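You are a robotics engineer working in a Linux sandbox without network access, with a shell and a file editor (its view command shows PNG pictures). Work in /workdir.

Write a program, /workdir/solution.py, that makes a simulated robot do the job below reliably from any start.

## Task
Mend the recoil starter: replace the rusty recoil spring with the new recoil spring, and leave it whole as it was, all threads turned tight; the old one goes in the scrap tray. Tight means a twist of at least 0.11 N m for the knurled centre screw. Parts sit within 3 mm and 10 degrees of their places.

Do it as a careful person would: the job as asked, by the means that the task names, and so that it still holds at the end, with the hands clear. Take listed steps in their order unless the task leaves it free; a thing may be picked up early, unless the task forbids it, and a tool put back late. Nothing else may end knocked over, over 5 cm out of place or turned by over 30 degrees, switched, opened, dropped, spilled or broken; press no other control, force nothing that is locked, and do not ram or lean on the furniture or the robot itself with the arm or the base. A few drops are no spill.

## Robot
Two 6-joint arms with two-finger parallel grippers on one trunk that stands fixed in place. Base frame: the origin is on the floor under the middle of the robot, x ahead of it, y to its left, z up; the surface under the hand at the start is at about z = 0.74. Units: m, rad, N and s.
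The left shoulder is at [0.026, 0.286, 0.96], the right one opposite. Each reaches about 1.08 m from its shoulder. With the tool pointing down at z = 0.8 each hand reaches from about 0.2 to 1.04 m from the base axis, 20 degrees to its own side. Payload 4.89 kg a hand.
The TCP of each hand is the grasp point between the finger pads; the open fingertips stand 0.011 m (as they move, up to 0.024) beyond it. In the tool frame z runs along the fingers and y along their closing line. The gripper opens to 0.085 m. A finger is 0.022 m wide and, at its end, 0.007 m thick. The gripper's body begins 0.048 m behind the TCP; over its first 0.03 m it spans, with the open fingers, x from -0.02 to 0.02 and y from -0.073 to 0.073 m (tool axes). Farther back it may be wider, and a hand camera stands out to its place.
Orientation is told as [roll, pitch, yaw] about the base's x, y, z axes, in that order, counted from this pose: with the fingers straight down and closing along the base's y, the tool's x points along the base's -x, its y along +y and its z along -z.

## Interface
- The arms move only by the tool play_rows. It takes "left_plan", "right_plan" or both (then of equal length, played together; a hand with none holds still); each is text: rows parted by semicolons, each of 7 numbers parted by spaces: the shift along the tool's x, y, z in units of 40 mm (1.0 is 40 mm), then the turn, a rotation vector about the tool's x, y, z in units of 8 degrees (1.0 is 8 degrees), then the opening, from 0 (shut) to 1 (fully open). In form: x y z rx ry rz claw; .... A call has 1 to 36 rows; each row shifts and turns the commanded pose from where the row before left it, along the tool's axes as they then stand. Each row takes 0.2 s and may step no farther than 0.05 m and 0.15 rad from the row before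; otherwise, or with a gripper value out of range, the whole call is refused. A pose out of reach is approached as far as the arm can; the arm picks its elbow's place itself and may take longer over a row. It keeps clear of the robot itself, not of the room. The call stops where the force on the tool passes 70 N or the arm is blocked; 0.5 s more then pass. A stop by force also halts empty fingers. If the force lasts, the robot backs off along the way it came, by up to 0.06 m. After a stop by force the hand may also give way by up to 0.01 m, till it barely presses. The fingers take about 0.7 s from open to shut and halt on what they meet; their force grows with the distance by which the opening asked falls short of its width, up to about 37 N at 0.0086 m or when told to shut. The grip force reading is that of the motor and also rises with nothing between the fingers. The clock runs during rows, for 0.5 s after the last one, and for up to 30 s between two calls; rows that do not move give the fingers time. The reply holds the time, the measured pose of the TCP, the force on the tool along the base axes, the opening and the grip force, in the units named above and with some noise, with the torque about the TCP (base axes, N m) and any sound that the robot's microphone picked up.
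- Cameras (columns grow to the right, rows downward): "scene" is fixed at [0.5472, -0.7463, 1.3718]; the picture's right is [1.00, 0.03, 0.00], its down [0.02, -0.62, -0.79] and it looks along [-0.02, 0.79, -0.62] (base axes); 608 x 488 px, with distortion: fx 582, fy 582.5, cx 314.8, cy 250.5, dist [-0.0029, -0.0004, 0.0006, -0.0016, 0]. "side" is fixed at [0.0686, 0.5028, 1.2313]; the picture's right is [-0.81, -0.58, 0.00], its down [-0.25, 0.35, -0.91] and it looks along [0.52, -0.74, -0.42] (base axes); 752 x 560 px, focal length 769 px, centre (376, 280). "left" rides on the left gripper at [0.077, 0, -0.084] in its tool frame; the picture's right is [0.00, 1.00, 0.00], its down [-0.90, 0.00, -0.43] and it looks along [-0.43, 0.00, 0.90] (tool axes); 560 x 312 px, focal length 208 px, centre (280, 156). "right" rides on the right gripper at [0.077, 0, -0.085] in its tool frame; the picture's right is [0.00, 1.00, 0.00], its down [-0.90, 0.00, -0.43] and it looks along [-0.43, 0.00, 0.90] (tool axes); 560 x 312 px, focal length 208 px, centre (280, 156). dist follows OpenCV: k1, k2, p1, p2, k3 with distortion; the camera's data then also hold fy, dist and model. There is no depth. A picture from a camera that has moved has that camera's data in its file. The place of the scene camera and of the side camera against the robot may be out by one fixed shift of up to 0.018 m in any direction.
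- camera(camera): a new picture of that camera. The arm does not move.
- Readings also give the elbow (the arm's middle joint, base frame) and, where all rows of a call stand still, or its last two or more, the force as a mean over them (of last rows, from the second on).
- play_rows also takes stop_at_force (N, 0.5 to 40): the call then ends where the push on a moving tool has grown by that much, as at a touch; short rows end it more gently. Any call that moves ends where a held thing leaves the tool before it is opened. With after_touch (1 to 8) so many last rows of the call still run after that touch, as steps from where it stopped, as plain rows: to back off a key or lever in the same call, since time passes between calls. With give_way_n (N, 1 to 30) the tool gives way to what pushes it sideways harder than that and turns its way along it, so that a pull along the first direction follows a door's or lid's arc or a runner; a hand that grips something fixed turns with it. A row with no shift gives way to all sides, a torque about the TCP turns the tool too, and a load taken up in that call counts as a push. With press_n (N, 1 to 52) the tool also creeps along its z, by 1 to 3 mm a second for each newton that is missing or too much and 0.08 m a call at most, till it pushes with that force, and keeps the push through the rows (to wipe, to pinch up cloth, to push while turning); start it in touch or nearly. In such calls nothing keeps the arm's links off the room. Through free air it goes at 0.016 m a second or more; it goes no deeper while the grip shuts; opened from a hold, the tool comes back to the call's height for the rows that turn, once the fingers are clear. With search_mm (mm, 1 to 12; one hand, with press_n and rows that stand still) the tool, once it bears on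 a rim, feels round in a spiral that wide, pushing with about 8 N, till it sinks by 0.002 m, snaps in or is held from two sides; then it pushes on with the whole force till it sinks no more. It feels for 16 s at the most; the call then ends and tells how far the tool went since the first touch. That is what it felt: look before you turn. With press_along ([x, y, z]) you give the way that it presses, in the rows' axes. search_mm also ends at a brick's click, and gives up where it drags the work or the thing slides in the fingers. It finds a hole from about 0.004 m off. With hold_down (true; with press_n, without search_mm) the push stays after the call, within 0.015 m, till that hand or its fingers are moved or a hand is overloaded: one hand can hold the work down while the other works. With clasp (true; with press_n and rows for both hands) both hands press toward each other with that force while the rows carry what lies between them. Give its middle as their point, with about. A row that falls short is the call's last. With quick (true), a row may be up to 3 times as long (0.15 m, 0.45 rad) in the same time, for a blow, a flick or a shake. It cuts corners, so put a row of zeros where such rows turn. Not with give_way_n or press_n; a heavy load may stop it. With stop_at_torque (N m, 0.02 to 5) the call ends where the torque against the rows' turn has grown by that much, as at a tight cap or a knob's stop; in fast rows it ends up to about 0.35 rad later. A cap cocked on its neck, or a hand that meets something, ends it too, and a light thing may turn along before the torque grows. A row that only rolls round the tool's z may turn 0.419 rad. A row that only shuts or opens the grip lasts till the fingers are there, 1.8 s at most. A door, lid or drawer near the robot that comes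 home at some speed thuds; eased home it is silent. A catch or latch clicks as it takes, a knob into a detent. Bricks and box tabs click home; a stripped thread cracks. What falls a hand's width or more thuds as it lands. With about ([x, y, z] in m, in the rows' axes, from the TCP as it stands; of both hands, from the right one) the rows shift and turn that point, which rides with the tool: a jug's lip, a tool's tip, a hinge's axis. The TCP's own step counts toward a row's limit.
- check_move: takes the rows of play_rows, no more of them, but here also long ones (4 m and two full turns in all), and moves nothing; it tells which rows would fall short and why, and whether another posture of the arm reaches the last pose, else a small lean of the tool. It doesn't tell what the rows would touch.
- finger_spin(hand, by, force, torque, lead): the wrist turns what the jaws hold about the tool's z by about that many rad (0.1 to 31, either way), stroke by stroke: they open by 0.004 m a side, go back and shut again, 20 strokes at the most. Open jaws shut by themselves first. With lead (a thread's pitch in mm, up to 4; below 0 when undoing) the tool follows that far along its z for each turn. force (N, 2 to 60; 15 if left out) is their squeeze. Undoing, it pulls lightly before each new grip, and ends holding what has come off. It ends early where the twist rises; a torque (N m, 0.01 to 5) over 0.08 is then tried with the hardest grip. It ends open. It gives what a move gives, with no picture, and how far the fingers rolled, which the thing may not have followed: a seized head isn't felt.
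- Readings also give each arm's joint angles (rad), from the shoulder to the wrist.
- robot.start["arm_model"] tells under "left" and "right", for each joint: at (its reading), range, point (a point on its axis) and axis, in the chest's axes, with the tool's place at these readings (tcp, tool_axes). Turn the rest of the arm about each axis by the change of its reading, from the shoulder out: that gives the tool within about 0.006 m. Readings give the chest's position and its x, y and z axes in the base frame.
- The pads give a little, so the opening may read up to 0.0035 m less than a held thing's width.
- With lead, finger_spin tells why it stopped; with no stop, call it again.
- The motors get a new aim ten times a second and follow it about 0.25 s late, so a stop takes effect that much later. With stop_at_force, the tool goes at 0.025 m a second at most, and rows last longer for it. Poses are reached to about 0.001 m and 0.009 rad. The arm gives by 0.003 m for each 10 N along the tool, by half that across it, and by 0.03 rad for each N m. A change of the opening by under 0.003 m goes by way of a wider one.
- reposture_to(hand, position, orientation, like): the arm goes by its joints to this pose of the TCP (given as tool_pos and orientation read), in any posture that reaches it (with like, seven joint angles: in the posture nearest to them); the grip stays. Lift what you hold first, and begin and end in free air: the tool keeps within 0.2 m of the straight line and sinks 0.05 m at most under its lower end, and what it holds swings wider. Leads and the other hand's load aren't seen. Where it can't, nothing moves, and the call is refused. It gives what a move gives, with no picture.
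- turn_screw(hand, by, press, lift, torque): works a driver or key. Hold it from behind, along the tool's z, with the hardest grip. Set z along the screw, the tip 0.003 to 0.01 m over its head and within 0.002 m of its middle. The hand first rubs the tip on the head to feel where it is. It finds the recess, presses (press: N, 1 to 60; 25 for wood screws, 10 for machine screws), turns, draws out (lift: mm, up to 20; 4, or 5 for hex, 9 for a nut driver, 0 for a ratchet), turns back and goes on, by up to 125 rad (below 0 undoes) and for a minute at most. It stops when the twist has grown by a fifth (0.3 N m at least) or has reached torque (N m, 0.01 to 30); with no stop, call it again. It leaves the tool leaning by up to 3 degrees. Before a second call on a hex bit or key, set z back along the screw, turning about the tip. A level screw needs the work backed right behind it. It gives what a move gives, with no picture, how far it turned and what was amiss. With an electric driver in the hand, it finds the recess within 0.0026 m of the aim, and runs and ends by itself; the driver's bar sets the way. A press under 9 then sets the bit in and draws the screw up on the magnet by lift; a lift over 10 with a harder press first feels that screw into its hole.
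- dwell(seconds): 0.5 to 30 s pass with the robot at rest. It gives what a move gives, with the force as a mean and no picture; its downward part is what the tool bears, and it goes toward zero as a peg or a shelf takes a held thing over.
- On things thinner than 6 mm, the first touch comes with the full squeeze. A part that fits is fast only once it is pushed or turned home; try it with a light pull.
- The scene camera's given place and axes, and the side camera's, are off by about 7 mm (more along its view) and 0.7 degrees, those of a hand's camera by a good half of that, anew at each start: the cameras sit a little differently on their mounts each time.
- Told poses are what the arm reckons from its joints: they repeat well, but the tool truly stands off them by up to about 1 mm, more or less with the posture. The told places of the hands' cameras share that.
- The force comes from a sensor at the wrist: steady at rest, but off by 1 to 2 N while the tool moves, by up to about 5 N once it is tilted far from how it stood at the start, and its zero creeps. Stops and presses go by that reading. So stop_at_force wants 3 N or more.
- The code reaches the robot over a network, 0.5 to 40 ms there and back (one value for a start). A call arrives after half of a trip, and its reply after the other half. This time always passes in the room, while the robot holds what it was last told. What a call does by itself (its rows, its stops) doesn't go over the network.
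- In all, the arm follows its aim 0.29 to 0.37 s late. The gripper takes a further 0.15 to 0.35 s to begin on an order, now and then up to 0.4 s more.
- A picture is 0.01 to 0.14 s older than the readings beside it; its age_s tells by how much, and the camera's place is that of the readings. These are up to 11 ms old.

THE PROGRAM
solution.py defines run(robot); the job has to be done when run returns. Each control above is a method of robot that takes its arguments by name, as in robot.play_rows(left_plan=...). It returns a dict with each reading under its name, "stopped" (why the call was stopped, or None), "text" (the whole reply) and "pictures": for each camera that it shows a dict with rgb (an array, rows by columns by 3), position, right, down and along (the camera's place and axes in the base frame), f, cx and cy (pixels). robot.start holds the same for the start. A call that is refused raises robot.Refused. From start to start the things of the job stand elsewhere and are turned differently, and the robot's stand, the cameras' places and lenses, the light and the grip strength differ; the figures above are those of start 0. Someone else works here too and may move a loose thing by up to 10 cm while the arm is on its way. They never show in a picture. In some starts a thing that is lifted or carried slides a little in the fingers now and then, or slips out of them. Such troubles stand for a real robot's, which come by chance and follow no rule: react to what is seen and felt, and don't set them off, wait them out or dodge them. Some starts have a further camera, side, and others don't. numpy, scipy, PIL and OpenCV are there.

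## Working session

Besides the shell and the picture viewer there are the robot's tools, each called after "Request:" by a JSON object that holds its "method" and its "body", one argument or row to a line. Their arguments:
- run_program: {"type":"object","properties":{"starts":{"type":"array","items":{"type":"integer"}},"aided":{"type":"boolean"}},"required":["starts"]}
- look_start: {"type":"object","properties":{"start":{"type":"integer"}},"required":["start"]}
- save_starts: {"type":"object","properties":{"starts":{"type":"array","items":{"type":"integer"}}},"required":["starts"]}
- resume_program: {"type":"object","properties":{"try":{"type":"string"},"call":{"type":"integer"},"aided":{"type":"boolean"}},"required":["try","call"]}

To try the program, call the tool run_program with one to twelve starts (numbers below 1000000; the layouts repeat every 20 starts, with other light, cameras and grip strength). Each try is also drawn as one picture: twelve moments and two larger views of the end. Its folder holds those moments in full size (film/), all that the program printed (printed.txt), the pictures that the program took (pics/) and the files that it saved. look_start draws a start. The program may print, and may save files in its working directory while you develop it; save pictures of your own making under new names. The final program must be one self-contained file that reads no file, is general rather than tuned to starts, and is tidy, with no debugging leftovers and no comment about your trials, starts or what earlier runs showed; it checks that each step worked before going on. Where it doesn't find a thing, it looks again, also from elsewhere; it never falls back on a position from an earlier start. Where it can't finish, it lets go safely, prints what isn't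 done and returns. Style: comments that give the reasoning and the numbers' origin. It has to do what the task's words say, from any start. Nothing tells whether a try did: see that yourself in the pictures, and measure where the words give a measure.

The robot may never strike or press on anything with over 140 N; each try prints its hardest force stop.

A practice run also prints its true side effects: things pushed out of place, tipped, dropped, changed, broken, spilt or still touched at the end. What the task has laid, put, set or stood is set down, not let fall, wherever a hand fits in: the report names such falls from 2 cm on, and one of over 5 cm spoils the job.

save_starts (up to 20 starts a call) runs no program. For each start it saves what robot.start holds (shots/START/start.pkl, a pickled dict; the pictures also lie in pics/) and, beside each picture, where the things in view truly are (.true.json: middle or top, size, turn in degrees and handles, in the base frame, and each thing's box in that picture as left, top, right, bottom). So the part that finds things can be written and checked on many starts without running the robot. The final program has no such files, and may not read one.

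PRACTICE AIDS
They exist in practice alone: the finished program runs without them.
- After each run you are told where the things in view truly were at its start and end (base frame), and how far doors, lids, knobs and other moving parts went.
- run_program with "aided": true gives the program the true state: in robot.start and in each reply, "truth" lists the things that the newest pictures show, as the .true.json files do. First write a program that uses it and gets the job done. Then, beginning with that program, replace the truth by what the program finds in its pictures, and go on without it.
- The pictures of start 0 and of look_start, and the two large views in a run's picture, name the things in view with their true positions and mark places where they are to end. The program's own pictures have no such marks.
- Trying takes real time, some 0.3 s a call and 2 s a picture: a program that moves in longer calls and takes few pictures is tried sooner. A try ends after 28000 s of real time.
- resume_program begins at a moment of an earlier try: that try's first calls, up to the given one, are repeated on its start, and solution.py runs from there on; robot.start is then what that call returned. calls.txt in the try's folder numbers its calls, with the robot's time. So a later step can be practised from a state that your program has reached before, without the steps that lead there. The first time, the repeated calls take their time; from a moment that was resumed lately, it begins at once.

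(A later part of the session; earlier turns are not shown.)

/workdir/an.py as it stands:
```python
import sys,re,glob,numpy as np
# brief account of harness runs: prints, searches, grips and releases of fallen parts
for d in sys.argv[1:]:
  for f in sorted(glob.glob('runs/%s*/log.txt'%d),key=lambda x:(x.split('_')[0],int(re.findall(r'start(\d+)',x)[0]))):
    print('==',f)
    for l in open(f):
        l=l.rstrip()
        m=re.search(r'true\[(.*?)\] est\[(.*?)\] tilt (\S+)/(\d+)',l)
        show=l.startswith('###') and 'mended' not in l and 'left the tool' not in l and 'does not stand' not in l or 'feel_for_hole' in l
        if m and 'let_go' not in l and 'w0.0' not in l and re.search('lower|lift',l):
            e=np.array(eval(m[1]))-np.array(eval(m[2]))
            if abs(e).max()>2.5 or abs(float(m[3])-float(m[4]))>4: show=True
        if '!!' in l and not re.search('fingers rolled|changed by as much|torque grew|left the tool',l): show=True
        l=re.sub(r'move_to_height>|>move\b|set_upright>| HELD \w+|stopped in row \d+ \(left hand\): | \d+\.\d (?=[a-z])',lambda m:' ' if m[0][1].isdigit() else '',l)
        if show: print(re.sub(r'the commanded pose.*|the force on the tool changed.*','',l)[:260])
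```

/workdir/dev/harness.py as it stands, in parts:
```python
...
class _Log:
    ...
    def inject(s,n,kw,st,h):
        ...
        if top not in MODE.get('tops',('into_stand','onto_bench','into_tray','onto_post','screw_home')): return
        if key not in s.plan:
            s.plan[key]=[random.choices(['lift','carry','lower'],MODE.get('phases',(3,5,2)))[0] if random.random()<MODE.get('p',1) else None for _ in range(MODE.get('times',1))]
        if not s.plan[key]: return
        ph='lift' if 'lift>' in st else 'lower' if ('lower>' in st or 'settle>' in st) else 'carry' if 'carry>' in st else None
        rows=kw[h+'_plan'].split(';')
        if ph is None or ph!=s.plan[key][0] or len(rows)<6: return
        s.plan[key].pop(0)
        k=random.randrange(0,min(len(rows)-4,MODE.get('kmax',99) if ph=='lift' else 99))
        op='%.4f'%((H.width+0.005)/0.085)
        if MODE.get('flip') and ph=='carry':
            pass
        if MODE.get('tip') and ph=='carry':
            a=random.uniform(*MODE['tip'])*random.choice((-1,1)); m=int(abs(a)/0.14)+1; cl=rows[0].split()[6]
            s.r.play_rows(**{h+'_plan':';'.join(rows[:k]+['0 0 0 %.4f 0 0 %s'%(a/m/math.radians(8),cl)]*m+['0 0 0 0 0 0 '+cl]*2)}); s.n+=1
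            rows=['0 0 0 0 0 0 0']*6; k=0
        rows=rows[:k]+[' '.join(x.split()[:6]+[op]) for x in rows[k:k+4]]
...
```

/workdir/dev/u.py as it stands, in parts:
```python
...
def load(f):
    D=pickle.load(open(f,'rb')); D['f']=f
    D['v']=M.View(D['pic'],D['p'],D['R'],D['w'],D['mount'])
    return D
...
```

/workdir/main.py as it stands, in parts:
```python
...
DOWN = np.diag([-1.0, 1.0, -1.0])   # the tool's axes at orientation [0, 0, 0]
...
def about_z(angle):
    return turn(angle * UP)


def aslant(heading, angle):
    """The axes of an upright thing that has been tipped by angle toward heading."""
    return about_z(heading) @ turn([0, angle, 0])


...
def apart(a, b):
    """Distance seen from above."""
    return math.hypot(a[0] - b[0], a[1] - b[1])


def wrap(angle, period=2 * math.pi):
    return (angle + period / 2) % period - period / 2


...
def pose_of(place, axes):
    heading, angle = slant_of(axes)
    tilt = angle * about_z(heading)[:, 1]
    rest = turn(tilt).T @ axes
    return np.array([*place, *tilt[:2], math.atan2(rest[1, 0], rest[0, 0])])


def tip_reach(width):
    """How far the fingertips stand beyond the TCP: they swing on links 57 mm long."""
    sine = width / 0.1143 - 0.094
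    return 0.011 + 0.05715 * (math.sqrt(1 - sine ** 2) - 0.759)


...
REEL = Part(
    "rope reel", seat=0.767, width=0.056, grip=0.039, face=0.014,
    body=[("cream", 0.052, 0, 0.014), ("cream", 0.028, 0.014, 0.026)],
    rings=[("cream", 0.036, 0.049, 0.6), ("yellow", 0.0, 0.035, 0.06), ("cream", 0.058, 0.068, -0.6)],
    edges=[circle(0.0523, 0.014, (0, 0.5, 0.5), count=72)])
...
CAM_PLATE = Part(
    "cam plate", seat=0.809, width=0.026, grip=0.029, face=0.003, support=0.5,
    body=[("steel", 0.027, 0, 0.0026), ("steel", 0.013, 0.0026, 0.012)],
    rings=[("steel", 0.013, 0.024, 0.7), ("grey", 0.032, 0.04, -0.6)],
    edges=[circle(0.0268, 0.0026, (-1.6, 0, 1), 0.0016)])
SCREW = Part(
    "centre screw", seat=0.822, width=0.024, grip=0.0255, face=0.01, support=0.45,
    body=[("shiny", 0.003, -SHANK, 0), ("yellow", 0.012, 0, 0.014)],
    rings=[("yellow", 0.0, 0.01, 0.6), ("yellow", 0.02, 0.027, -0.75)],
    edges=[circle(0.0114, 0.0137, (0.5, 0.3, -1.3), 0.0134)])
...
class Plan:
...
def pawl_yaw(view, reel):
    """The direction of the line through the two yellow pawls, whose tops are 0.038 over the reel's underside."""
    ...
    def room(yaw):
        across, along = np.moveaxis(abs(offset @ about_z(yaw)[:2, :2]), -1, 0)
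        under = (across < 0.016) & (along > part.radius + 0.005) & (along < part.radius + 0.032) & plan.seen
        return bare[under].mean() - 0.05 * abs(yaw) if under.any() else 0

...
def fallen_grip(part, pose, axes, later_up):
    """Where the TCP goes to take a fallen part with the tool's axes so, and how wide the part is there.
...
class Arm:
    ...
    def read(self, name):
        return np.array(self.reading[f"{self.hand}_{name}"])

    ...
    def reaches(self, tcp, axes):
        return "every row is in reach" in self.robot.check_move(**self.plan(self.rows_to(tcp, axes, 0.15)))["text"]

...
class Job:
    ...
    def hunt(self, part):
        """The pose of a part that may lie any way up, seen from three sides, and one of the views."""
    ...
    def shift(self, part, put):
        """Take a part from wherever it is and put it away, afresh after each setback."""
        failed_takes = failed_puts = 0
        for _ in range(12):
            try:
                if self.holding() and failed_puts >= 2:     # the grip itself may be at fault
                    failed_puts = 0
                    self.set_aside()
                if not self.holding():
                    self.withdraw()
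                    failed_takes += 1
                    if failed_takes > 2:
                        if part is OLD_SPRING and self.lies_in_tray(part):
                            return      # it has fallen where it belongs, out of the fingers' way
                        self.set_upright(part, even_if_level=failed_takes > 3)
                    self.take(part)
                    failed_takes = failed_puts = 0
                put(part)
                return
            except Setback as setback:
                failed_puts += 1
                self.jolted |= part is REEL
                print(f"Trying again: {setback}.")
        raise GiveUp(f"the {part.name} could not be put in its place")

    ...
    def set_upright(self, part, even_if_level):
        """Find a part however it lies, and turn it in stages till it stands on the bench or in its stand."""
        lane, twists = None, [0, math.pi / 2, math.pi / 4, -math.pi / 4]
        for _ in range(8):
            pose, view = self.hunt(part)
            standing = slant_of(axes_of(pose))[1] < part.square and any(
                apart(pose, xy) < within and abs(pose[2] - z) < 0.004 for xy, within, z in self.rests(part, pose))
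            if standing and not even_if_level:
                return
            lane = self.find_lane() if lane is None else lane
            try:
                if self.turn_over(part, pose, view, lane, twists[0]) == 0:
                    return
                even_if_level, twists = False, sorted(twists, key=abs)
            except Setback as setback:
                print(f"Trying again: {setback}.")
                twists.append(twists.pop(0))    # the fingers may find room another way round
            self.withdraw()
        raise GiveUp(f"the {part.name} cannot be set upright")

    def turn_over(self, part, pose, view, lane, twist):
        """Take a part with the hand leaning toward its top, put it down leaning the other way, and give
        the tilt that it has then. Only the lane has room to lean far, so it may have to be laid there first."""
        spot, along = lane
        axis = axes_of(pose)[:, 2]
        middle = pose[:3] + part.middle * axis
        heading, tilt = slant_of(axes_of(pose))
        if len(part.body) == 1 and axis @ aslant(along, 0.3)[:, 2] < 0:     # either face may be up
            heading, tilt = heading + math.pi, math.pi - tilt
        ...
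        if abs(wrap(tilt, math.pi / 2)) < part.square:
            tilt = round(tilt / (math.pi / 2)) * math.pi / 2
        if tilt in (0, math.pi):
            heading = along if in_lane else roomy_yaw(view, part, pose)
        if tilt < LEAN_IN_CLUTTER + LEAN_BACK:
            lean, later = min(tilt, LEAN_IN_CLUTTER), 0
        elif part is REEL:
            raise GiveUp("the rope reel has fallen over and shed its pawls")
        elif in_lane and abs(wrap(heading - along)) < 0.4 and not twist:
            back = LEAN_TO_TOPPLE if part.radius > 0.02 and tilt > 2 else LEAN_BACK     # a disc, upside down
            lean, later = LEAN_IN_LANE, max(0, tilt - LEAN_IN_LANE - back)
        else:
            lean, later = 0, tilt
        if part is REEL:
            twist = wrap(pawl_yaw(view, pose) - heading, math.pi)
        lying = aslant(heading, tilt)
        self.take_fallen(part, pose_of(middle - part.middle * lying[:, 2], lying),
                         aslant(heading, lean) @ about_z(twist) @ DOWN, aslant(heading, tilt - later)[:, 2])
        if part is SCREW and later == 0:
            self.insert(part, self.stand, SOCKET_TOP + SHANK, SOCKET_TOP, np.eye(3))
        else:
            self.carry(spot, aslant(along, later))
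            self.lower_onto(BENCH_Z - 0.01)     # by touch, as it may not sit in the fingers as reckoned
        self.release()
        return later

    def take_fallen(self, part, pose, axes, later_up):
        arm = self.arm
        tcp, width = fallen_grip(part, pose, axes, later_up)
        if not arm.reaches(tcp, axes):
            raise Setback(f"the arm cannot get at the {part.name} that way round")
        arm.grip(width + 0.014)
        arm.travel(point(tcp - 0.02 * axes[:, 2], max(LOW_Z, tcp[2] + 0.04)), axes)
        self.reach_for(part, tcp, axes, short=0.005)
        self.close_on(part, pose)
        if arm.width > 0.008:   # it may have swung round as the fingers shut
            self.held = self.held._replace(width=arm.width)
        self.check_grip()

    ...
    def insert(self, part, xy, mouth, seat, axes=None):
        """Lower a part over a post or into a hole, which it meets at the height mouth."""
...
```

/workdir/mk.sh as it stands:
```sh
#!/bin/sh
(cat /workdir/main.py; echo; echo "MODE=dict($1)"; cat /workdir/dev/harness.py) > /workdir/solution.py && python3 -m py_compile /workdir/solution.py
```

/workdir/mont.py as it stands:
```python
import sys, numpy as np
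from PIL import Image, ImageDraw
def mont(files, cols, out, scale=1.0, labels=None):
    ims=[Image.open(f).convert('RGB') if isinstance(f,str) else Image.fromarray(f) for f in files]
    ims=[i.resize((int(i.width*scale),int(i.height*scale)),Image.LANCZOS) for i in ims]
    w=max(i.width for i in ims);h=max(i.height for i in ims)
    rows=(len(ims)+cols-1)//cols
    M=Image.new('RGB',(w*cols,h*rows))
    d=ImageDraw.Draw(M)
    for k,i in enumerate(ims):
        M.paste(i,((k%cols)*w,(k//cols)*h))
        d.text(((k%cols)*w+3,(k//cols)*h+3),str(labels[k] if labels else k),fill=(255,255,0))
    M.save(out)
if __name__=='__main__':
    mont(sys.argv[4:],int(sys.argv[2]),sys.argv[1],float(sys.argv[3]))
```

Request:
{"method": "run_program", "body": {
  "starts": [62,65,64,77,71,79,74,78],
  "aided": true
}}

```text
start 62: the program ran to its end; ended at 455 s after 150 calls; force stops 0; side effects: none; picture: runs/050_start62/film.png
truly, at the start (base frame, m): new recoil spring middle [0.431, -0.126, 0.747], turned 6.0 degrees; rope reel middle [0.51, 0.02, 0.785], turned -90.0 degrees; yellow starter pawl middle [0.51, 0.002, 0.8], turned -90.0 degrees; yellow starter pawl middle [0.51, 0.038, 0.8], turned 90.0 degrees; friction coil middle [0.51, 0.02, 0.801], turned -90.0 degrees; cam plate middle [0.51, 0.02, 0.815], turned -90.0 degrees; knurled centre screw middle [0.51, 0.02, 0.823], turned -90.0 degrees; scrap tray top [0.47, -0.285, 0.744], turned 90.0 degrees; scrap tray middle [0.47, -0.285, 0.754], turned -90.0 degrees; starter leaflet middle [0.754, -0.097, 0.873], turned -106.0 degrees; bronze pivot bush middle [0.54, -0.62, 0.757], turned -90.0 degrees; rubber damper middle [0.598, -0.62, 0.756], turned -90.0 degrees; blue retaining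 cap middle [0.656, -0.62, 0.754], turned -90.0 degrees; bronze pivot bush middle [0.54, -0.67, 0.757], turned -90.0 degrees; starter grips carton middle [0.95, 0.35, 0.78], turned -83.0 degrees; rubber damper middle [0.598, -0.67, 0.756], turned -90.0 degrees
truly, at the end (base frame, m): new recoil spring middle [0.431, -0.126, 0.747], turned 6.0 degrees; rope reel middle [0.51, 0.02, 0.785], turned -90.0 degrees; yellow starter pawl middle [0.51, 0.002, 0.8], turned -90.0 degrees; yellow starter pawl middle [0.51, 0.038, 0.8], turned 90.0 degrees; friction coil middle [0.51, 0.02, 0.801], turned -90.0 degrees; cam plate middle [0.51, 0.02, 0.815], turned -90.0 degrees; knurled centre screw middle [0.5, -0.144, 0.763], turned 165.0 degrees; scrap tray top [0.47, -0.285, 0.744], turned 90.0 degrees; scrap tray middle [0.47, -0.285, 0.754], turned -90.0 degrees; starter leaflet middle [0.754, -0.097, 0.873], turned -106.0 degrees; bronze pivot bush middle [0.54, -0.62, 0.757], turned -90.0 degrees; bronze pivot bush middle [0.54, -0.67, 0.757], turned -90.0 degrees; rubber damper middle [0.598, -0.62, 0.756], turned -90.0 degrees; rubber damper middle [0.598, -0.67, 0.756], turned -90.0 degrees
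The starter is mended, and the rusty spring is in the scrap tray.

start 65: the program ran to its end; ended at 612 s after 223 calls; force stops 0; side effects: none; picture: runs/050_start65/film.png
truly, at the start (base frame, m): new recoil spring middle [0.314, -0.028, 0.747], turned -146.0 degrees; rope reel middle [0.51, 0.02, 0.785], turned -90.0 degrees; yellow starter pawl middle [0.51, 0.002, 0.8], turned -90.0 degrees; yellow starter pawl middle [0.51, 0.038, 0.8], turned 90.0 degrees; friction coil middle [0.51, 0.02, 0.801], turned -90.0 degrees; cam plate middle [0.51, 0.02, 0.815], turned -90.0 degrees; knurled centre screw middle [0.51, 0.02, 0.823], turned -90.0 degrees; scrap tray top [0.47, -0.285, 0.744], turned 90.0 degrees; scrap tray middle [0.47, -0.285, 0.754], turned -90.0 degrees; starter leaflet middle [0.797, -0.002, 0.873], turned -78.0 degrees
truly, at the end (base frame, m): new recoil spring middle [0.314, -0.028, 0.747], turned -146.0 degrees; rope reel middle [0.51, 0.021, 0.785], turned -89.0 degrees; yellow starter pawl middle [0.51, 0.002, 0.8], turned -91.0 degrees; yellow starter pawl middle [0.51, 0.039, 0.8], turned 92.0 degrees; friction coil middle [0.51, 0.021, 0.801], turned -88.0 degrees; cam plate middle [0.51, 0.02, 0.815], turned -89.0 degrees; knurled centre screw middle [0.5, -0.145, 0.763], turned -105.0 degrees; scrap tray top [0.47, -0.285, 0.744], turned 90.0 degrees; scrap tray middle [0.47, -0.285, 0.754], turned -90.0 degrees; starter leaflet middle [0.797, -0.002, 0.873], turned -78.0 degrees; bronze pivot bush middle [0.54, -0.62, 0.757], turned -90.0 degrees; bronze pivot bush middle [0.54, -0.67, 0.757], turned -90.0 degrees; rubber damper middle [0.598, -0.62, 0.756], turned -90.0 degrees; rubber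 damper middle [0.598, -0.67, 0.756], turned -90.0 degrees
The starter is mended, and the rusty spring is in the scrap tray.

start 64: the program ran to its end; ended at 507 s after 169 calls; force stops 0; side effects: none; picture: runs/050_start64/film.png
truly, at the start (base frame, m): new recoil spring middle [0.375, 0.118, 0.747], turned 137.0 degrees; rope reel middle [0.51, 0.12, 0.785], turned -90.0 degrees; yellow starter pawl middle [0.51, 0.102, 0.8], turned -90.0 degrees; yellow starter pawl middle [0.51, 0.138, 0.8], turned 90.0 degrees; cam plate middle [0.51, 0.12, 0.815], turned -90.0 degrees; knurled centre screw middle [0.51, 0.12, 0.823], turned -90.0 degrees; scrap tray top [0.47, -0.185, 0.744], turned 90.0 degrees; scrap tray middle [0.47, -0.185, 0.754], turned -90.0 degrees; starter leaflet middle [0.784, 0.071, 0.873], turned -99.0 degrees; blue retaining cap middle [0.656, -0.52, 0.754], turned -90.0 degrees; rubber damper middle [0.598, -0.52, 0.756], turned -90.0 degrees; bronze pivot bush middle [0.54, -0.52, 0.757], turned -90.0 degrees
truly, at the end (base frame, m): new recoil spring middle [0.375, 0.118, 0.747], turned 137.0 degrees; rope reel middle [0.51, 0.12, 0.785], turned -90.0 degrees; yellow starter pawl middle [0.51, 0.102, 0.8], turned -90.0 degrees; yellow starter pawl middle [0.51, 0.138, 0.8], turned 90.0 degrees; friction coil middle [0.51, 0.12, 0.801], turned -90.0 degrees; cam plate middle [0.51, 0.12, 0.815], turned -90.0 degrees; knurled centre screw middle [0.5, -0.046, 0.763], turned -44.0 degrees; scrap tray top [0.47, -0.185, 0.744], turned 90.0 degrees; scrap tray middle [0.47, -0.185, 0.754], turned -90.0 degrees; starter leaflet middle [0.784, 0.071, 0.873], turned -99.0 degrees; bronze pivot bush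 middle [0.54, -0.57, 0.757], turned -90.0 degrees; bronze pivot bush middle [0.54, -0.52, 0.757], turned -90.0 degrees; rubber damper middle [0.598, -0.57, 0.756], turned -90.0 degrees; rubber damper middle [0.598, -0.52, 0.756], turned -90.0 degrees; needle bearing middle [0.656, -0.67, 0.773], turned -90.0 degrees; blue retaining cap middle [0.656, -0.57, 0.754], turned -90.0 degrees
The starter is mended, and the rusty spring is in the scrap tray.

start 77: the program ran to its end; ended at 404 s after 130 calls; force stops 0; side effects: none; picture: runs/050_start77/film.png
truly, at the start (base frame, m): new recoil spring middle [0.305, 0.032, 0.747], turned -70.0 degrees; rope reel middle [0.51, 0.12, 0.785], turned -90.0 degrees; yellow starter pawl middle [0.51, 0.102, 0.8], turned -90.0 degrees; yellow starter pawl middle [0.51, 0.139, 0.8], turned 90.0 degrees; friction coil middle [0.51, 0.12, 0.801], turned -90.0 degrees; cam plate middle [0.51, 0.12, 0.815], turned -90.0 degrees; knurled centre screw middle [0.51, 0.12, 0.823], turned -90.0 degrees; scrap tray top [0.47, -0.185, 0.744], turned 90.0 degrees; starter leaflet middle [0.717, 0.001, 0.873], turned -100.0 degrees; scrap tray middle [0.47, -0.185, 0.754], turned -90.0 degrees; blue retaining cap middle [0.656, -0.52, 0.754], turned -90.0 degrees; rubber damper middle [0.598, -0.52, 0.756], turned -90.0 degrees
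truly, at the end (base frame, m): new recoil spring middle [0.305, 0.032, 0.747], turned -70.0 degrees; rope reel middle [0.51, 0.12, 0.785], turned -90.0 degrees; yellow starter pawl middle [0.51, 0.102, 0.8], turned -90.0 degrees; yellow starter pawl middle [0.51, 0.139, 0.8], turned 90.0 degrees; friction coil middle [0.51, 0.12, 0.801], turned -90.0 degrees; cam plate middle [0.51, 0.12, 0.815], turned -90.0 degrees; knurled centre screw middle [0.5, -0.045, 0.763], turned 59.0 degrees; scrap tray top [0.47, -0.185, 0.744], turned 90.0 degrees; starter leaflet middle [0.717, 0.001, 0.873], turned -100.0 degrees; scrap tray middle [0.47, -0.185, 0.754], turned -90.0 degrees; bronze pivot bush middle [0.54, -0.57, 0.757], turned -90.0 degrees; bronze pivot bush middle [0.54, -0.52, 0.757], turned -90.0 degrees; rubber damper middle [0.598, -0.57, 0.756], turned -90.0 degrees; rubber damper middle [0.598, -0.52, 0.756], turned -90.0 degrees; needle bearing middle [0.656, -0.67, 0.773], turned -90.0 degrees; blue retaining cap middle [0.656, -0.57, 0.754], turned -90.0 degrees
The starter is mended, and the rusty spring is in the scrap tray.

start 71: the program ran to its end; ended at 706 s after 255 calls; force stops 0; side effects: none; picture: runs/050_start71/film.png
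truly, at the start (base frame, m): new recoil spring middle [0.341, 0.043, 0.747], turned -96.0 degrees; rope reel middle [0.51, 0.12, 0.785], turned -90.0 degrees; yellow starter pawl middle [0.51, 0.102, 0.8], turned -90.0 degrees; yellow starter pawl middle [0.51, 0.138, 0.8], turned 90.0 degrees; cam plate middle [0.51, 0.12, 0.815], turned -90.0 degrees; knurled centre screw middle [0.51, 0.12, 0.823], turned -90.0 degrees; scrap tray top [0.47, -0.185, 0.744], turned 90.0 degrees; scrap tray middle [0.47, -0.185, 0.754], turned -90.0 degrees; starter leaflet middle [0.778, 0.114, 0.873], turned -82.0 degrees; starter grips carton middle [0.95, 0.45, 0.78], turned -83.0 degrees
truly, at the end (base frame, m): new recoil spring middle [0.341, 0.043, 0.747], turned -96.0 degrees; rope reel middle [0.51, 0.12, 0.785], turned -90.0 degrees; yellow starter pawl middle [0.51, 0.102, 0.8], turned -90.0 degrees; yellow starter pawl middle [0.51, 0.138, 0.8], turned 90.0 degrees; friction coil middle [0.51, 0.12, 0.801], turned -90.0 degrees; cam plate middle [0.51, 0.12, 0.815], turned -90.0 degrees; knurled centre screw middle [0.499, -0.045, 0.763], turned 135.0 degrees; scrap tray top [0.47, -0.185, 0.744], turned 90.0 degrees; scrap tray middle [0.47, -0.185, 0.754], turned -90.0 degrees; starter leaflet middle [0.778, 0.114, 0.873], turned -82.0 degrees; bronze pivot bush middle [0.54, -0.57, 0.757], turned -90.0 degrees; bronze pivot bush middle [0.54, -0.52, 0.757], turned -90.0 degrees; rubber damper middle [0.598, -0.57, 0.756], turned -90.0 degrees; rubber damper middle [0.598, -0.52, 0.756], turned -90.0 degrees; needle bearing middle [0.656, -0.67, 0.773], turned -90.0 degrees; blue retaining cap middle [0.656, -0.57, 0.754], turned -90.0 degrees
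The starter is mended, and the rusty spring is in the scrap tray.

start 79: the program ran to its end; ended at 544 s after 180 calls; force stops 0; side effects: none; picture: runs/050_start79/film.png
truly, at the start (base frame, m): new recoil spring middle [0.31, 0.114, 0.747], turned -3.0 degrees; rope reel middle [0.51, 0.17, 0.785], turned -90.0 degrees; yellow starter pawl middle [0.51, 0.152, 0.8], turned -90.0 degrees; yellow starter pawl middle [0.51, 0.189, 0.8], turned 90.0 degrees; friction coil middle [0.51, 0.17, 0.801], turned -90.0 degrees; cam plate middle [0.51, 0.17, 0.815], turned -90.0 degrees; knurled centre screw middle [0.51, 0.17, 0.823], turned -90.0 degrees; scrap tray top [0.47, -0.135, 0.744], turned 90.0 degrees; scrap tray middle [0.47, -0.135, 0.754], turned -90.0 degrees; starter leaflet middle [0.769, 0.142, 0.873], turned -92.0 degrees
truly, at the end (base frame, m): new recoil spring middle [0.31, 0.114, 0.747], turned -3.0 degrees; rope reel middle [0.51, 0.17, 0.785], turned -90.0 degrees; yellow starter pawl middle [0.51, 0.152, 0.8], turned -90.0 degrees; yellow starter pawl middle [0.51, 0.189, 0.8], turned 90.0 degrees; friction coil middle [0.51, 0.17, 0.801], turned -90.0 degrees; cam plate middle [0.51, 0.17, 0.815], turned -90.0 degrees; knurled centre screw middle [0.5, 0.006, 0.763], turned -134.0 degrees; scrap tray top [0.47, -0.135, 0.744], turned 90.0 degrees; scrap tray middle [0.47, -0.135, 0.754], turned -90.0 degrees; starter leaflet middle [0.769, 0.142, 0.873], turned -92.0 degrees; bronze pivot bush middle [0.54, -0.52, 0.757], turned -90.0 degrees; bronze pivot bush middle [0.54, -0.47, 0.757], turned -90.0 degrees; rubber damper middle [0.598, -0.52, 0.756], turned -90.0 degrees; rubber damper middle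 [0.598, -0.47, 0.756], turned -90.0 degrees; needle bearing middle [0.656, -0.62, 0.773], turned -90.0 degrees; blue retaining cap middle [0.656, -0.52, 0.754], turned -90.0 degrees
The starter is mended, and the rusty spring is in the scrap tray.

start 74: the program ran to its end; ended at 490 s after 152 calls; force stops 0; side effects: none; picture: runs/050_start74/film.png
truly, at the start (base frame, m): new recoil spring middle [0.389, 0.05, 0.747], turned 16.0 degrees; rope reel middle [0.56, 0.02, 0.785], turned -90.0 degrees; yellow starter pawl middle [0.56, 0.002, 0.8], turned -90.0 degrees; yellow starter pawl middle [0.56, 0.038, 0.8], turned 90.0 degrees; cam plate middle [0.56, 0.02, 0.815], turned -90.0 degrees; knurled centre screw middle [0.56, 0.02, 0.823], turned -90.0 degrees; scrap tray top [0.369, -0.213, 0.744], turned -61.0 degrees; scrap tray middle [0.369, -0.213, 0.754], turned 119.0 degrees; starter leaflet middle [0.897, -0.046, 0.873], turned -106.0 degrees
truly, at the end (base frame, m): new recoil spring middle [0.389, 0.05, 0.747], turned 16.0 degrees; rope reel middle [0.56, 0.02, 0.785], turned -90.0 degrees; yellow starter pawl middle [0.56, 0.002, 0.8], turned -90.0 degrees; yellow starter pawl middle [0.56, 0.038, 0.8], turned 90.0 degrees; friction coil middle [0.56, 0.02, 0.801], turned -90.0 degrees; cam plate middle [0.56, 0.02, 0.815], turned -90.0 degrees; knurled centre screw middle [0.55, -0.145, 0.763], turned -45.0 degrees; scrap tray top [0.369, -0.213, 0.744], turned -61.0 degrees; scrap tray middle [0.369, -0.213, 0.754], turned 119.0 degrees; starter leaflet middle [0.897, -0.046, 0.873], turned -106.0 degrees; bronze pivot bush middle [0.59, -0.62, 0.757], turned -90.0 degrees; rubber damper middle [0.648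, -0.62, 0.756], turned -90.0 degrees
The starter is mended, and the rusty spring is in the scrap tray.

start 78: the program ran to its end; ended at 452 s after 145 calls; force stops 0; side effects: none; picture: runs/050_start78/film.png
truly, at the start (base frame, m): new recoil spring middle [0.394, 0.029, 0.747], turned -16.0 degrees; rope reel middle [0.51, 0.17, 0.785], turned -90.0 degrees; yellow starter pawl middle [0.51, 0.152, 0.8], turned -90.0 degrees; yellow starter pawl middle [0.51, 0.188, 0.8], turned 90.0 degrees; friction coil middle [0.51, 0.17, 0.801], turned -90.0 degrees; cam plate middle [0.51, 0.17, 0.815], turned -90.0 degrees; knurled centre screw middle [0.51, 0.17, 0.823], turned -90.0 degrees; scrap tray top [0.47, -0.135, 0.744], turned 90.0 degrees; scrap tray middle [0.47, -0.135, 0.754], turned -90.0 degrees; starter leaflet middle [0.728, 0.09, 0.873], turned -103.0 degrees
truly, at the end (base frame, m): new recoil spring middle [0.394, 0.029, 0.747], turned -16.0 degrees; rope reel middle [0.51, 0.17, 0.785], turned -90.0 degrees; yellow starter pawl middle [0.51, 0.152, 0.8], turned -90.0 degrees; yellow starter pawl middle [0.51, 0.188, 0.8], turned 90.0 degrees; friction coil middle [0.51, 0.17, 0.801], turned -90.0 degrees; cam plate middle [0.51, 0.17, 0.815], turned -90.0 degrees; knurled centre screw middle [0.5, 0.005, 0.763], turned 165.0 degrees; scrap tray top [0.47, -0.135, 0.744], turned 90.0 degrees; scrap tray middle [0.47, -0.135, 0.754], turned -90.0 degrees; starter leaflet middle [0.728, 0.09, 0.873], turned -103.0 degrees; bronze pivot bush middle [0.54, -0.52, 0.757], turned -90.0 degrees; bronze pivot bush middle [0.54, -0.47, 0.757], turned -90.0 degrees; rubber damper middle [0.598, -0.52, 0.756],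 turned -90.0 degrees; rubber damper middle [0.598, -0.47, 0.756], turned -90.0 degrees; needle bearing middle [0.656, -0.62, 0.773], turned -90.0 degrees; blue retaining cap middle [0.656, -0.52, 0.754], turned -90.0 degrees
The starter is mended, and the rusty spring is in the scrap tray.
```

```bash
cd /workdir; python an.py 050 | cut -c1-190 | head -90
```

```text
== runs/050_start62/log.txt
### DROP call 64 z872 centre screw into_stand carry 4/9: [-13.0, -107.0] z752 tilt 90 yaw -12.0
### FALLEN 80 centre screw views 3 like 0.77 err [0.3, 0.2, 0.2] slant [-102.0, 91.0] true [-13.0, -107.0] z752 tilt 90
### FALLEN 86 centre screw views 3 like 0.76 err [-0.6, 0.5, 0.6] slant [-104.0, 93.0] true [-13.0, -107.0] z752 tilt 90
### FALLEN 113 centre screw views 3 like 0.77 err [-0.0, 0.0, 0.0] slant [-90.0, 88.0] true [-179.0, 39.0] z752 tilt 90
== runs/050_start64/log.txt
### DROP call 60 z871 centre screw into_stand carry 4/9: [-56.0, -110.0] z753 tilt 180 yaw 156.0
### FALLEN 76 centre screw views 3 like 0.80 err [0.8, -0.0, 0.9] slant [40.0, 176.0] true [-56.0, -110.0] z753 tilt 180
### FALLEN 82 centre screw views 3 like 0.81 err [0.4, 0.2, 1.2] slant [-3.0, 176.0] true [-56.0, -110.0] z753 tilt 180
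### FALLEN 108 centre screw views 3 like 0.77 err [0.6, 0.6, 1.0] slant [-40.0, 175.0] true [-200.0, -166.0] z753 tilt 180
### FALLEN 129 centre screw views 3 like 0.67 err [0.2, 0.0, -0.0] slant [-90.0, 89.0] true [-201.0, -170.0] z752 tilt 90
== runs/050_start65/log.txt
### DROP call 56 z871 centre screw into_stand carry 2/14: [-3.0, -42.0] z792 tilt 93 yaw 159.0
### FALLEN 72 centre screw views 3 like 0.73 err [1.5, -0.5, -0.3] slant [-135.0, 102.0] true [-3.0, -42.0] z792 tilt 93
### Trying again: the fingers stopped short of the centre screw.
### FALLEN 98 centre screw views 3 like 0.74 err [0.5, -0.9, -2.1] slant [-123.0, 95.0] true [-3.0, -42.0] z792 tilt 93
### Trying again: something is in the way.
### FALLEN 110 centre screw views 3 like 0.75 err [0.8, -0.2, -1.9] slant [-121.0, 99.0] true [-3.0, -42.0] z792 tilt 93
### Trying again: the centre screw is not in the fingers.
### FALLEN 128 centre screw views 3 like 0.72 err [1.4, 0.2, -3.0] slant [-128.0, 97.0] true [0.0, -37.0] z793 tilt 90
### Trying again: something is in the way.
### FALLEN 140 centre screw views 3 like 0.71 err [1.3, 0.0, -2.4] slant [-130.0, 97.0] true [0.0, -37.0] z793 tilt 90
### Trying again: something is in the way.
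### FALLEN 152 centre screw views 3 like 0.70 err [1.5, 0.2, -2.7] slant [-128.0, 97.0] true [0.0, -37.0] z793 tilt 90
### Trying again: something is in the way.
### FALLEN 164 centre screw views 3 like 0.70 err [0.9, 0.1, -2.5] slant [-128.0, 95.0] true [0.0, -37.0] z793 tilt 90
173  turn_over>lower_onto>lower>move p[351.0, 272.5, 767.3] o[0.0, 0.0, -0.79] w26.9 F[-0.8, -0.6, 0.4] true[5.3, 5.2, 15.3] est[5.4, 4.3, 18.2] tilt 90/90 !! 
### FALLEN 183 centre screw views 3 like 0.72 err [0.2, 0.1, 0.1] slant [-90.0, 89.0] true [-168.0, 259.0] z752 tilt 90
198  turn_over>insert>feel_for_hole p[488.0, -145.4, 790.9] o[0.0, -0.44, 0.0] w23.1 F[-0.2, 1.5, 0.4] true[1.4, 0.3, 31.3] est[2.3, -0.1, 31.0] tilt 2/1 !! the left tool went since the firs
== runs/050_start71/log.txt
### DROP call 62 z870 centre screw into_stand carry 3/9: [-6.0, -93.0] z752 tilt 90 yaw -7.0
### FALLEN 78 centre screw views 3 like 0.78 err [-0.7, 0.9, 0.3] slant [-94.0, 91.0] true [-6.0, -93.0] z752 tilt 90
### FALLEN 84 centre screw views 3 like 0.77 err [-0.4, 1.0, -0.0] slant [-95.0, 88.0] true [-6.0, -93.0] z752 tilt 90
### FALLEN 114 centre screw views 3 like 0.67 err [-0.7, 0.3, 0.0] slant [-88.0, 87.0] true [-164.0, 203.0] z752 tilt 90
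127  turn_over>insert>feel_for_hole p[488.2, -44.3, 790.6] o[-0.02, -0.46, 0.01] w23.2 F[-1.8, -0.7, 1.1] true[2.2, 0.6, 30.9] est[3.1, -0.1, 31.3] tilt 1/2 !! the left tool went since the f
### Trying again: the centre screw is not in the fingers.
### FALLEN 158 centre screw views 3 like 0.74 err [-0.8, -0.3, 0.1] slant [82.0, 90.0] true [4.0, -223.0] z752 tilt 90
### FALLEN 164 centre screw views 3 like 0.78 err [0.4, -0.1, 0.0] slant [81.0, 89.0] true [4.0, -223.0] z752 tilt 90
### FALLEN 192 centre screw views 3 like 0.74 err [0.8, -0.7, -0.0] slant [-43.0, 78.0] true [-122.0, 94.0] z752 tilt 90
### FALLEN 198 centre screw views 3 like 0.69 err [-0.4, -0.8, 0.0] slant [-45.0, 81.0] true [-122.0, 94.0] z752 tilt 90
### FALLEN 217 centre screw views 3 like 0.70 err [-0.5, -0.6, -0.0] slant [-91.0, 86.0] true [-177.0, 205.0] z752 tilt 90
230  turn_over>insert>feel_for_hole p[489.9, -44.8, 790.1] o[0.0, -0.46, 0.02] w23.2 F[-8.5, -3.2, 7.2] true[2.5, 0.6, 30.1] est[3.2, -0.8, 30.8] tilt 0/1 !! the left tool went since the fir
249  into_stand>insert>feel_for_hole p[498.5, -45.5, 787.7] o[0.0, -0.01, 0.0] w23.2 F[0.8, 1.7, -1.0] true[-0.2, 0.4, 25.7] est[0.4, 0.4, 26.2] tilt 1/1 !! the left tool went since the firs
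== runs/050_start74/log.txt
### DROP call 61 z870 centre screw into_stand carry 3/9: [-41.0, -106.0] z752 tilt 90 yaw 169.0
### FALLEN 77 centre screw views 3 like 0.77 err [-0.3, 1.6, 0.2] slant [-98.0, 91.0] true [-41.0, -106.0] z752 tilt 90
### FALLEN 83 centre screw views 3 like 0.73 err [0.8, 1.0, 0.1] slant [-100.0, 91.0] true [-41.0, -106.0] z752 tilt 90
### FALLEN 111 centre screw views 3 like 0.72 err [-0.2, 0.7, 0.0] slant [-91.0, 89.0] true [-162.0, 278.0] z752 tilt 90
126  turn_over>insert>feel_for_hole p[538.5, -144.6, 790.3] o[-0.02, -0.46, 0.01] w23.2 F[3.8, -2.6, 5.1] true[2.3, 0.1, 30.5] est[2.4, 0.7, 31.0] tilt 1/2 !! the left tool went since the fi
== runs/050_start77/log.txt
### DROP call 64 z871 centre screw into_stand carry 11/17: [-7.0, -114.0] z753 tilt 0 yaw -16.0
### FALLEN 80 centre screw views 3 like 0.87 err [0.9, -0.2, 0.2] slant [-177.0, 5.0] true [-7.0, -114.0] z753 tilt 0
### FALLEN 86 centre screw views 3 like 0.88 err [1.9, 0.2, 1.1] slant [-159.0, 9.0] true [-7.0, -114.0] z753 tilt 0
== runs/050_start78/log.txt
### DROP call 56 z871 centre screw into_stand carry 4/9: [-7.0, -116.0] z752 tilt 90 yaw 2.0
### FALLEN 72 centre screw views 3 like 0.77 err [0.1, -1.4, 0.0] slant [-91.0, 88.0] true [-7.0, -116.0] z752 tilt 90
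### FALLEN 78 centre screw views 3 like 0.78 err [-0.6, -1.2, 0.0] slant [-89.0, 85.0] true [-7.0, -116.0] z752 tilt 90
### FALLEN 112 centre screw views 3 like 0.68 err [-0.3, 0.8, 0.0] slant [-91.0, 90.0] true [-156.0, 310.0] z752 tilt 90
== runs/050_start79/log.txt
### DROP call 61 z870 centre screw into_stand carry 6/9: [-10.0, -99.0] z752 tilt 90 yaw -58.0
### FALLEN 77 centre screw views 3 like 0.80 err [-0.4, 1.1, 0.0] slant [26.0, 86.0] true [-10.0, -99.0] z752 tilt 90
### FALLEN 83 centre screw views 3 like 0.78 err [-0.6, 1.3, -0.0] slant [31.0, 88.0] true [-10.0, -99.0] z752 tilt 90
### Trying again: the fingers stopped short of the centre screw.
### FALLEN 105 centre screw views 3 like 0.76 err [-0.3, 1.0, 0.0] slant [28.0, 83.0] true [-10.0, -99.0] z752 tilt 90
### Trying again: the fingers stopped short of the centre screw.
### FALLEN 120 centre screw views 3 like 0.78 err [-0.4, 0.9, -0.0] slant [30.0, 84.0] true [-10.0, -99.0] z752 tilt 90
### FALLEN 141 centre screw views 3 like 0.74 err [-1.0, -1.0, -0.0] slant [-89.0, 86.0] true [-160.0, 310.0] z752 tilt 90
154  turn_over>insert>feel_for_hole p[488.2, 6.5, 791.7] o[-0.02, -0.45, 0.04] w23.0 F[2.9, -0.2, 6.5] true[3.3, -0.4, 31.4] est[3.1, 0.1, 31.1] tilt 1/1 !! the left tool went since the firs
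```

```bash
cd /workdir; grep -v DET runs/050_start65/log.txt | awk '$1>=72 && $1<=172' | grep turn_over | grep -v 'grip p\|travel' | sed 's/set_upright>//; s/turn_over>take_fallen>//' | cut -c1-150; python - <<'E'
import sys; sys.path.insert(0,'/workdir')
from mont import mont
import glob,pickle
fs=[pickle.load(open(f,'rb'))['pic']['rgb'][40:240,160:400] for f in sorted(glob.glob('/workdir/runs/050_start65/c*.pkl')) if 93<=int(f[-7:-4])<=98 or 135<=int(f[-7:-4])<=140]
mont(fs,3,'/workdir/m.png',2)
E
```

```text
 87  317.6 reach_for>settle>move p[505.0, -28.4, 828.3] o[0.0, -0.0, -2.35] w38.1 F[-0.3, -0.2, 1.3]
 88  318.8 reach_for>settle>move p[505.0, -28.5, 828.3] o[0.0, 0.0, -2.35] w38.1 F[-0.3, -0.4, 1.0]
 89  320.1 reach_for>settle>move p[504.3, -27.5, 829.3] o[0.0, 0.0, -2.35] w38.1 F[-0.2, -0.2, 0.5]
 90  321.8 reach_for>move p[504.3, -27.3, 815.3] o[0.0, -0.0, -2.35] w38.1 F[0.1, 0.2, 2.0] !! stopped in row 6 (left hand): the force on the tool cha
102  346.6 reach_for>settle>move p[507.7, -23.9, 832.3] o[0.0, -0.0, -0.57] w39.9 F[-0.7, -0.3, 2.4] !! stopped in row 12 (left hand): the force on th
114  372.7 reach_for>settle>move p[505.4, -28.2, 827.7] o[-0.0, 0.0, -1.34] w42.7 F[0.2, -0.2, 0.4]
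115  374.0 reach_for>settle>move p[505.4, -28.2, 827.7] o[-0.0, 0.0, -1.34] w42.7 F[0.3, -0.3, 0.0]
116  375.3 reach_for>settle>move p[505.3, -28.2, 827.0] o[0.0, -0.0, -1.34] w42.7 F[-0.1, -0.2, 0.4]
117  377.1 reach_for>move p[505.9, -28.4, 806.9] o[0.0, -0.0, -1.33] w42.7 F[-0.1, -0.1, 1.0]
119  382.5 turn_over>carry>lift>move_to_height>move p[506.1, -28.0, 861.4] o[0.0, -0.01, -1.33] w0.0 F[0.2, 0.1, 0.3] HELD knurl true[10.0, 6.7, 68.3]
132  409.3 reach_for>settle>move p[508.0, -21.9, 842.0] o[-0.0, -0.0, -3.02] w43.0 F[-1.3, -0.5, 0.9] !! stopped in row 10 (left hand): the force on t
144  437.4 reach_for>settle>move p[508.0, -22.4, 832.5] o[0.0, 0.0, -2.28] w38.1 F[-0.3, 0.0, 1.2] !! stopped in row 12 (left hand): the force on the 
156  461.8 reach_for>settle>move p[513.0, -16.8, 833.2] o[-0.0, 0.0, -0.67] w40.9 F[-0.2, 0.0, 1.9] !! stopped in row 12 (left hand): the force on the
168  488.5 reach_for>settle>move p[507.9, -22.5, 828.3] o[0.0, 0.0, -1.44] w43.0 F[-0.6, 0.3, 0.5]
169  490.6 reach_for>move p[507.9, -22.6, 808.2] o[-0.0, -0.0, -1.44] w43.0 F[-0.5, 0.4, 0.5]
171  495.8 turn_over>carry>lift>move_to_height>move p[507.9, -22.2, 863.0] o[-0.0, -0.0, -1.44] w26.9 F[-0.5, -0.3, -1.2] HELD knurl true[5.4, 5.5, 16
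172  500.3 turn_over>carry>move p[350.0, 273.0, 863.5] o[0.0, 0.0, -0.79] w26.9 F[0.0, 0.0, -0.4] HELD knurl true[5.0, 4.9, 15.5] est[5.4, 4.3, 18.2] 
```

View /workdir/m.png

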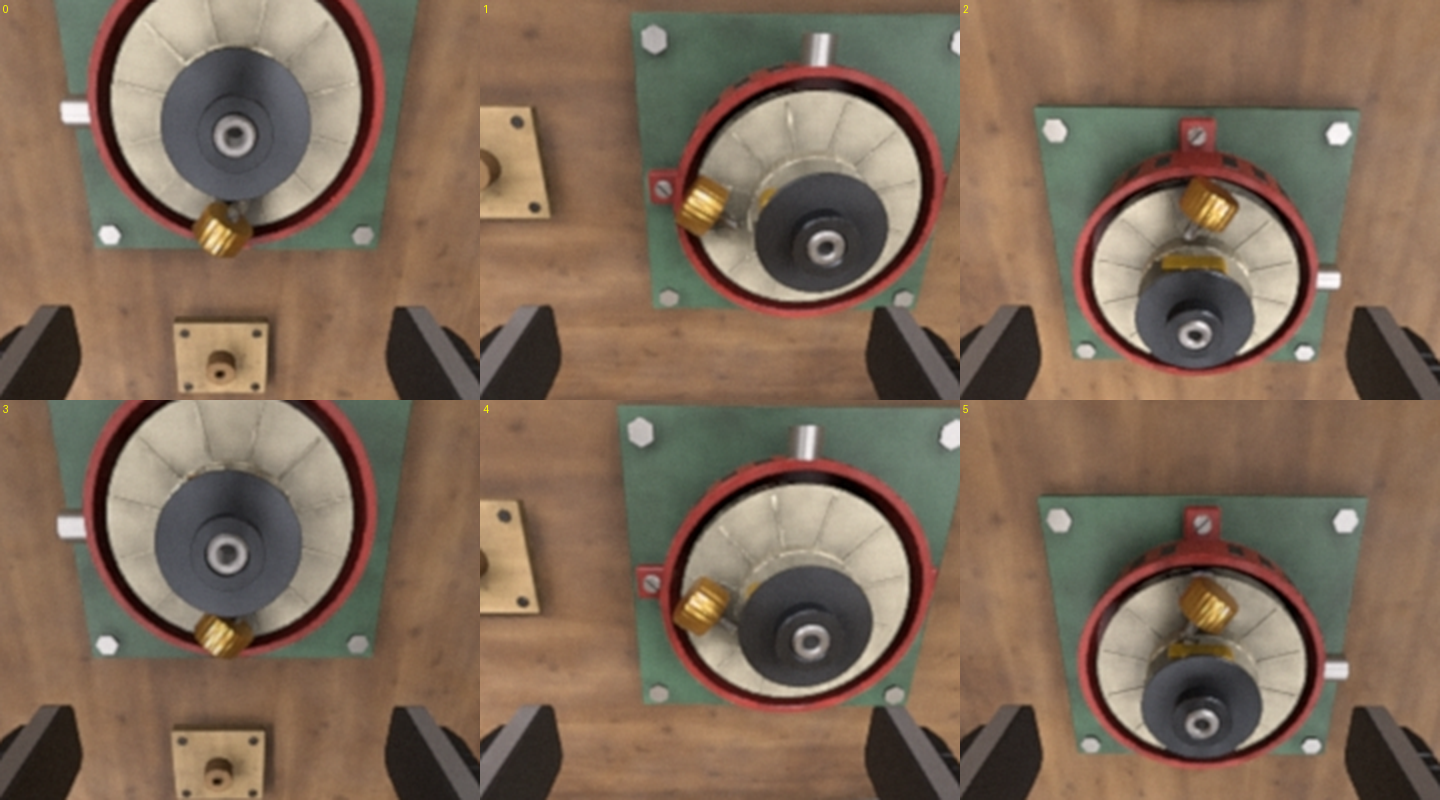

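```bash
cd /workdir; python - <<'E'
s=open('main.py').read()
def rep(a,b):
    global s
    assert s.count(a)==1,(s.count(a),a)
    s=s.replace(a,b)
rep('''        for _ in range(8):
            pose, view = self.hunt(part)
''','''        for _ in range(12):
            pose, view = self.hunt(part)
''')
rep("self.turn_over(part, pose, view, lane, twists[0]) == 0","self.turn_over(part, pose, view, lane, twists) == 0")
rep("def turn_over(self, part, pose, view, lane, twist):","def turn_over(self, part, pose, view, lane, twists):")
rep("abs(wrap(heading - along)) < 0.4 and not twist:","abs(wrap(heading - along)) < 0.4 and twists[0] == 0:")
rep('''            twist = wrap(pawl_yaw(view, pose) - heading, math.pi)
        lying = aslant(heading, tilt)
        self.take_fallen(part, pose_of(middle - part.middle * lying[:, 2], lying),
                         aslant(heading, lean) @ about_z(twist) @ DOWN, aslant(heading, tilt - later)[:, 2])
''','''            twists = [wrap(pawl_yaw(view, pose) - heading, math.pi)]
        lying = aslant(heading, tilt)
        ways = [aslant(heading, lean) @ about_z(twist) @ DOWN for twist in twists]
        self.take_fallen(part, pose_of(middle - part.middle * lying[:, 2], lying), ways,
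                         aslant(heading, tilt - later)[:, 2])
''')
rep('''    def take_fallen(self, part, pose, axes, later_up):
        arm = self.arm
        tcp, width = fallen_grip(part, pose, axes, later_up)
        if not arm.reaches(tcp, axes):
''','''    def take_fallen(self, part, pose, ways, later_up):
        """Grip a part with the tool's axes in the first of these ways that leaves the fingers room."""
        arm = self.arm
        for axes in ways:
            tcp, width = fallen_grip(part, pose, axes, later_up)
            if not (part is SCREW and apart(pose, self.post) < 0.07 and pose[2] < CAM_PLATE.seat):
                break
            # Beside the reel's hub, the pads are wide enough to keep 6 mm farther off it.
            tcp += 0.006 * np.sign((tcp[:2] - self.post) @ axes[:2, 0]) * axes[:, 0]
            tips = [tcp + axes @ [x, side * (width / 2 + 0.007), tip_reach(width)]
                    for x in (-0.011, 0, 0.011) for side in (-1, 1)]
            if min(apart(tip, self.post) for tip in tips) > REEL.handle.radius + 0.002:
                break
        if not arm.reaches(tcp, axes):
''')
open('main.py','w').write(s)
E
grep -n "kmax" dev/harness.py; sed -i "s/k=random.randrange(0,min(len(rows)-4,MODE.get('kmax',99) if ph=='lift' else 99))/k=random.randrange(0,min(len(rows)-4,MODE.get('kmax',99) if ph=='lift' else 99))\n        if ph=='carry' and 'frac' in MODE: k=0; f=random.uniform(*MODE['frac']); R=[[float(v) for v in x.split()] for x in rows]; tot=np.sum(R,0)[:3]; u=tot\/np.linalg.norm(tot); s.r.play_rows(**{h+'_plan':';'.join(['%f %f %f 0 0 0 0'%tuple(u*f\/0.04\/2)]*2)}); s.n+=1; rows=['0 0 0 0 0 0 0']*6/" dev/harness.py; grep -n "frac" dev/harness.py | cut -c1-120; ./mk.sh "drop=('centre screw',), tops=('into_stand',), phases=(0,1,0), frac=(0.022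,0.045), quiet=1, steps=[0,1,2]"
```

```text
31:        k=random.randrange(0,min(len(rows)-4,MODE.get('kmax',99) if ph=='lift' else 99))
32:        if ph=='carry' and 'frac' in MODE: k=0; f=random.uniform(*MODE['frac']); R=[[float(v) for v in x.split()] for
```

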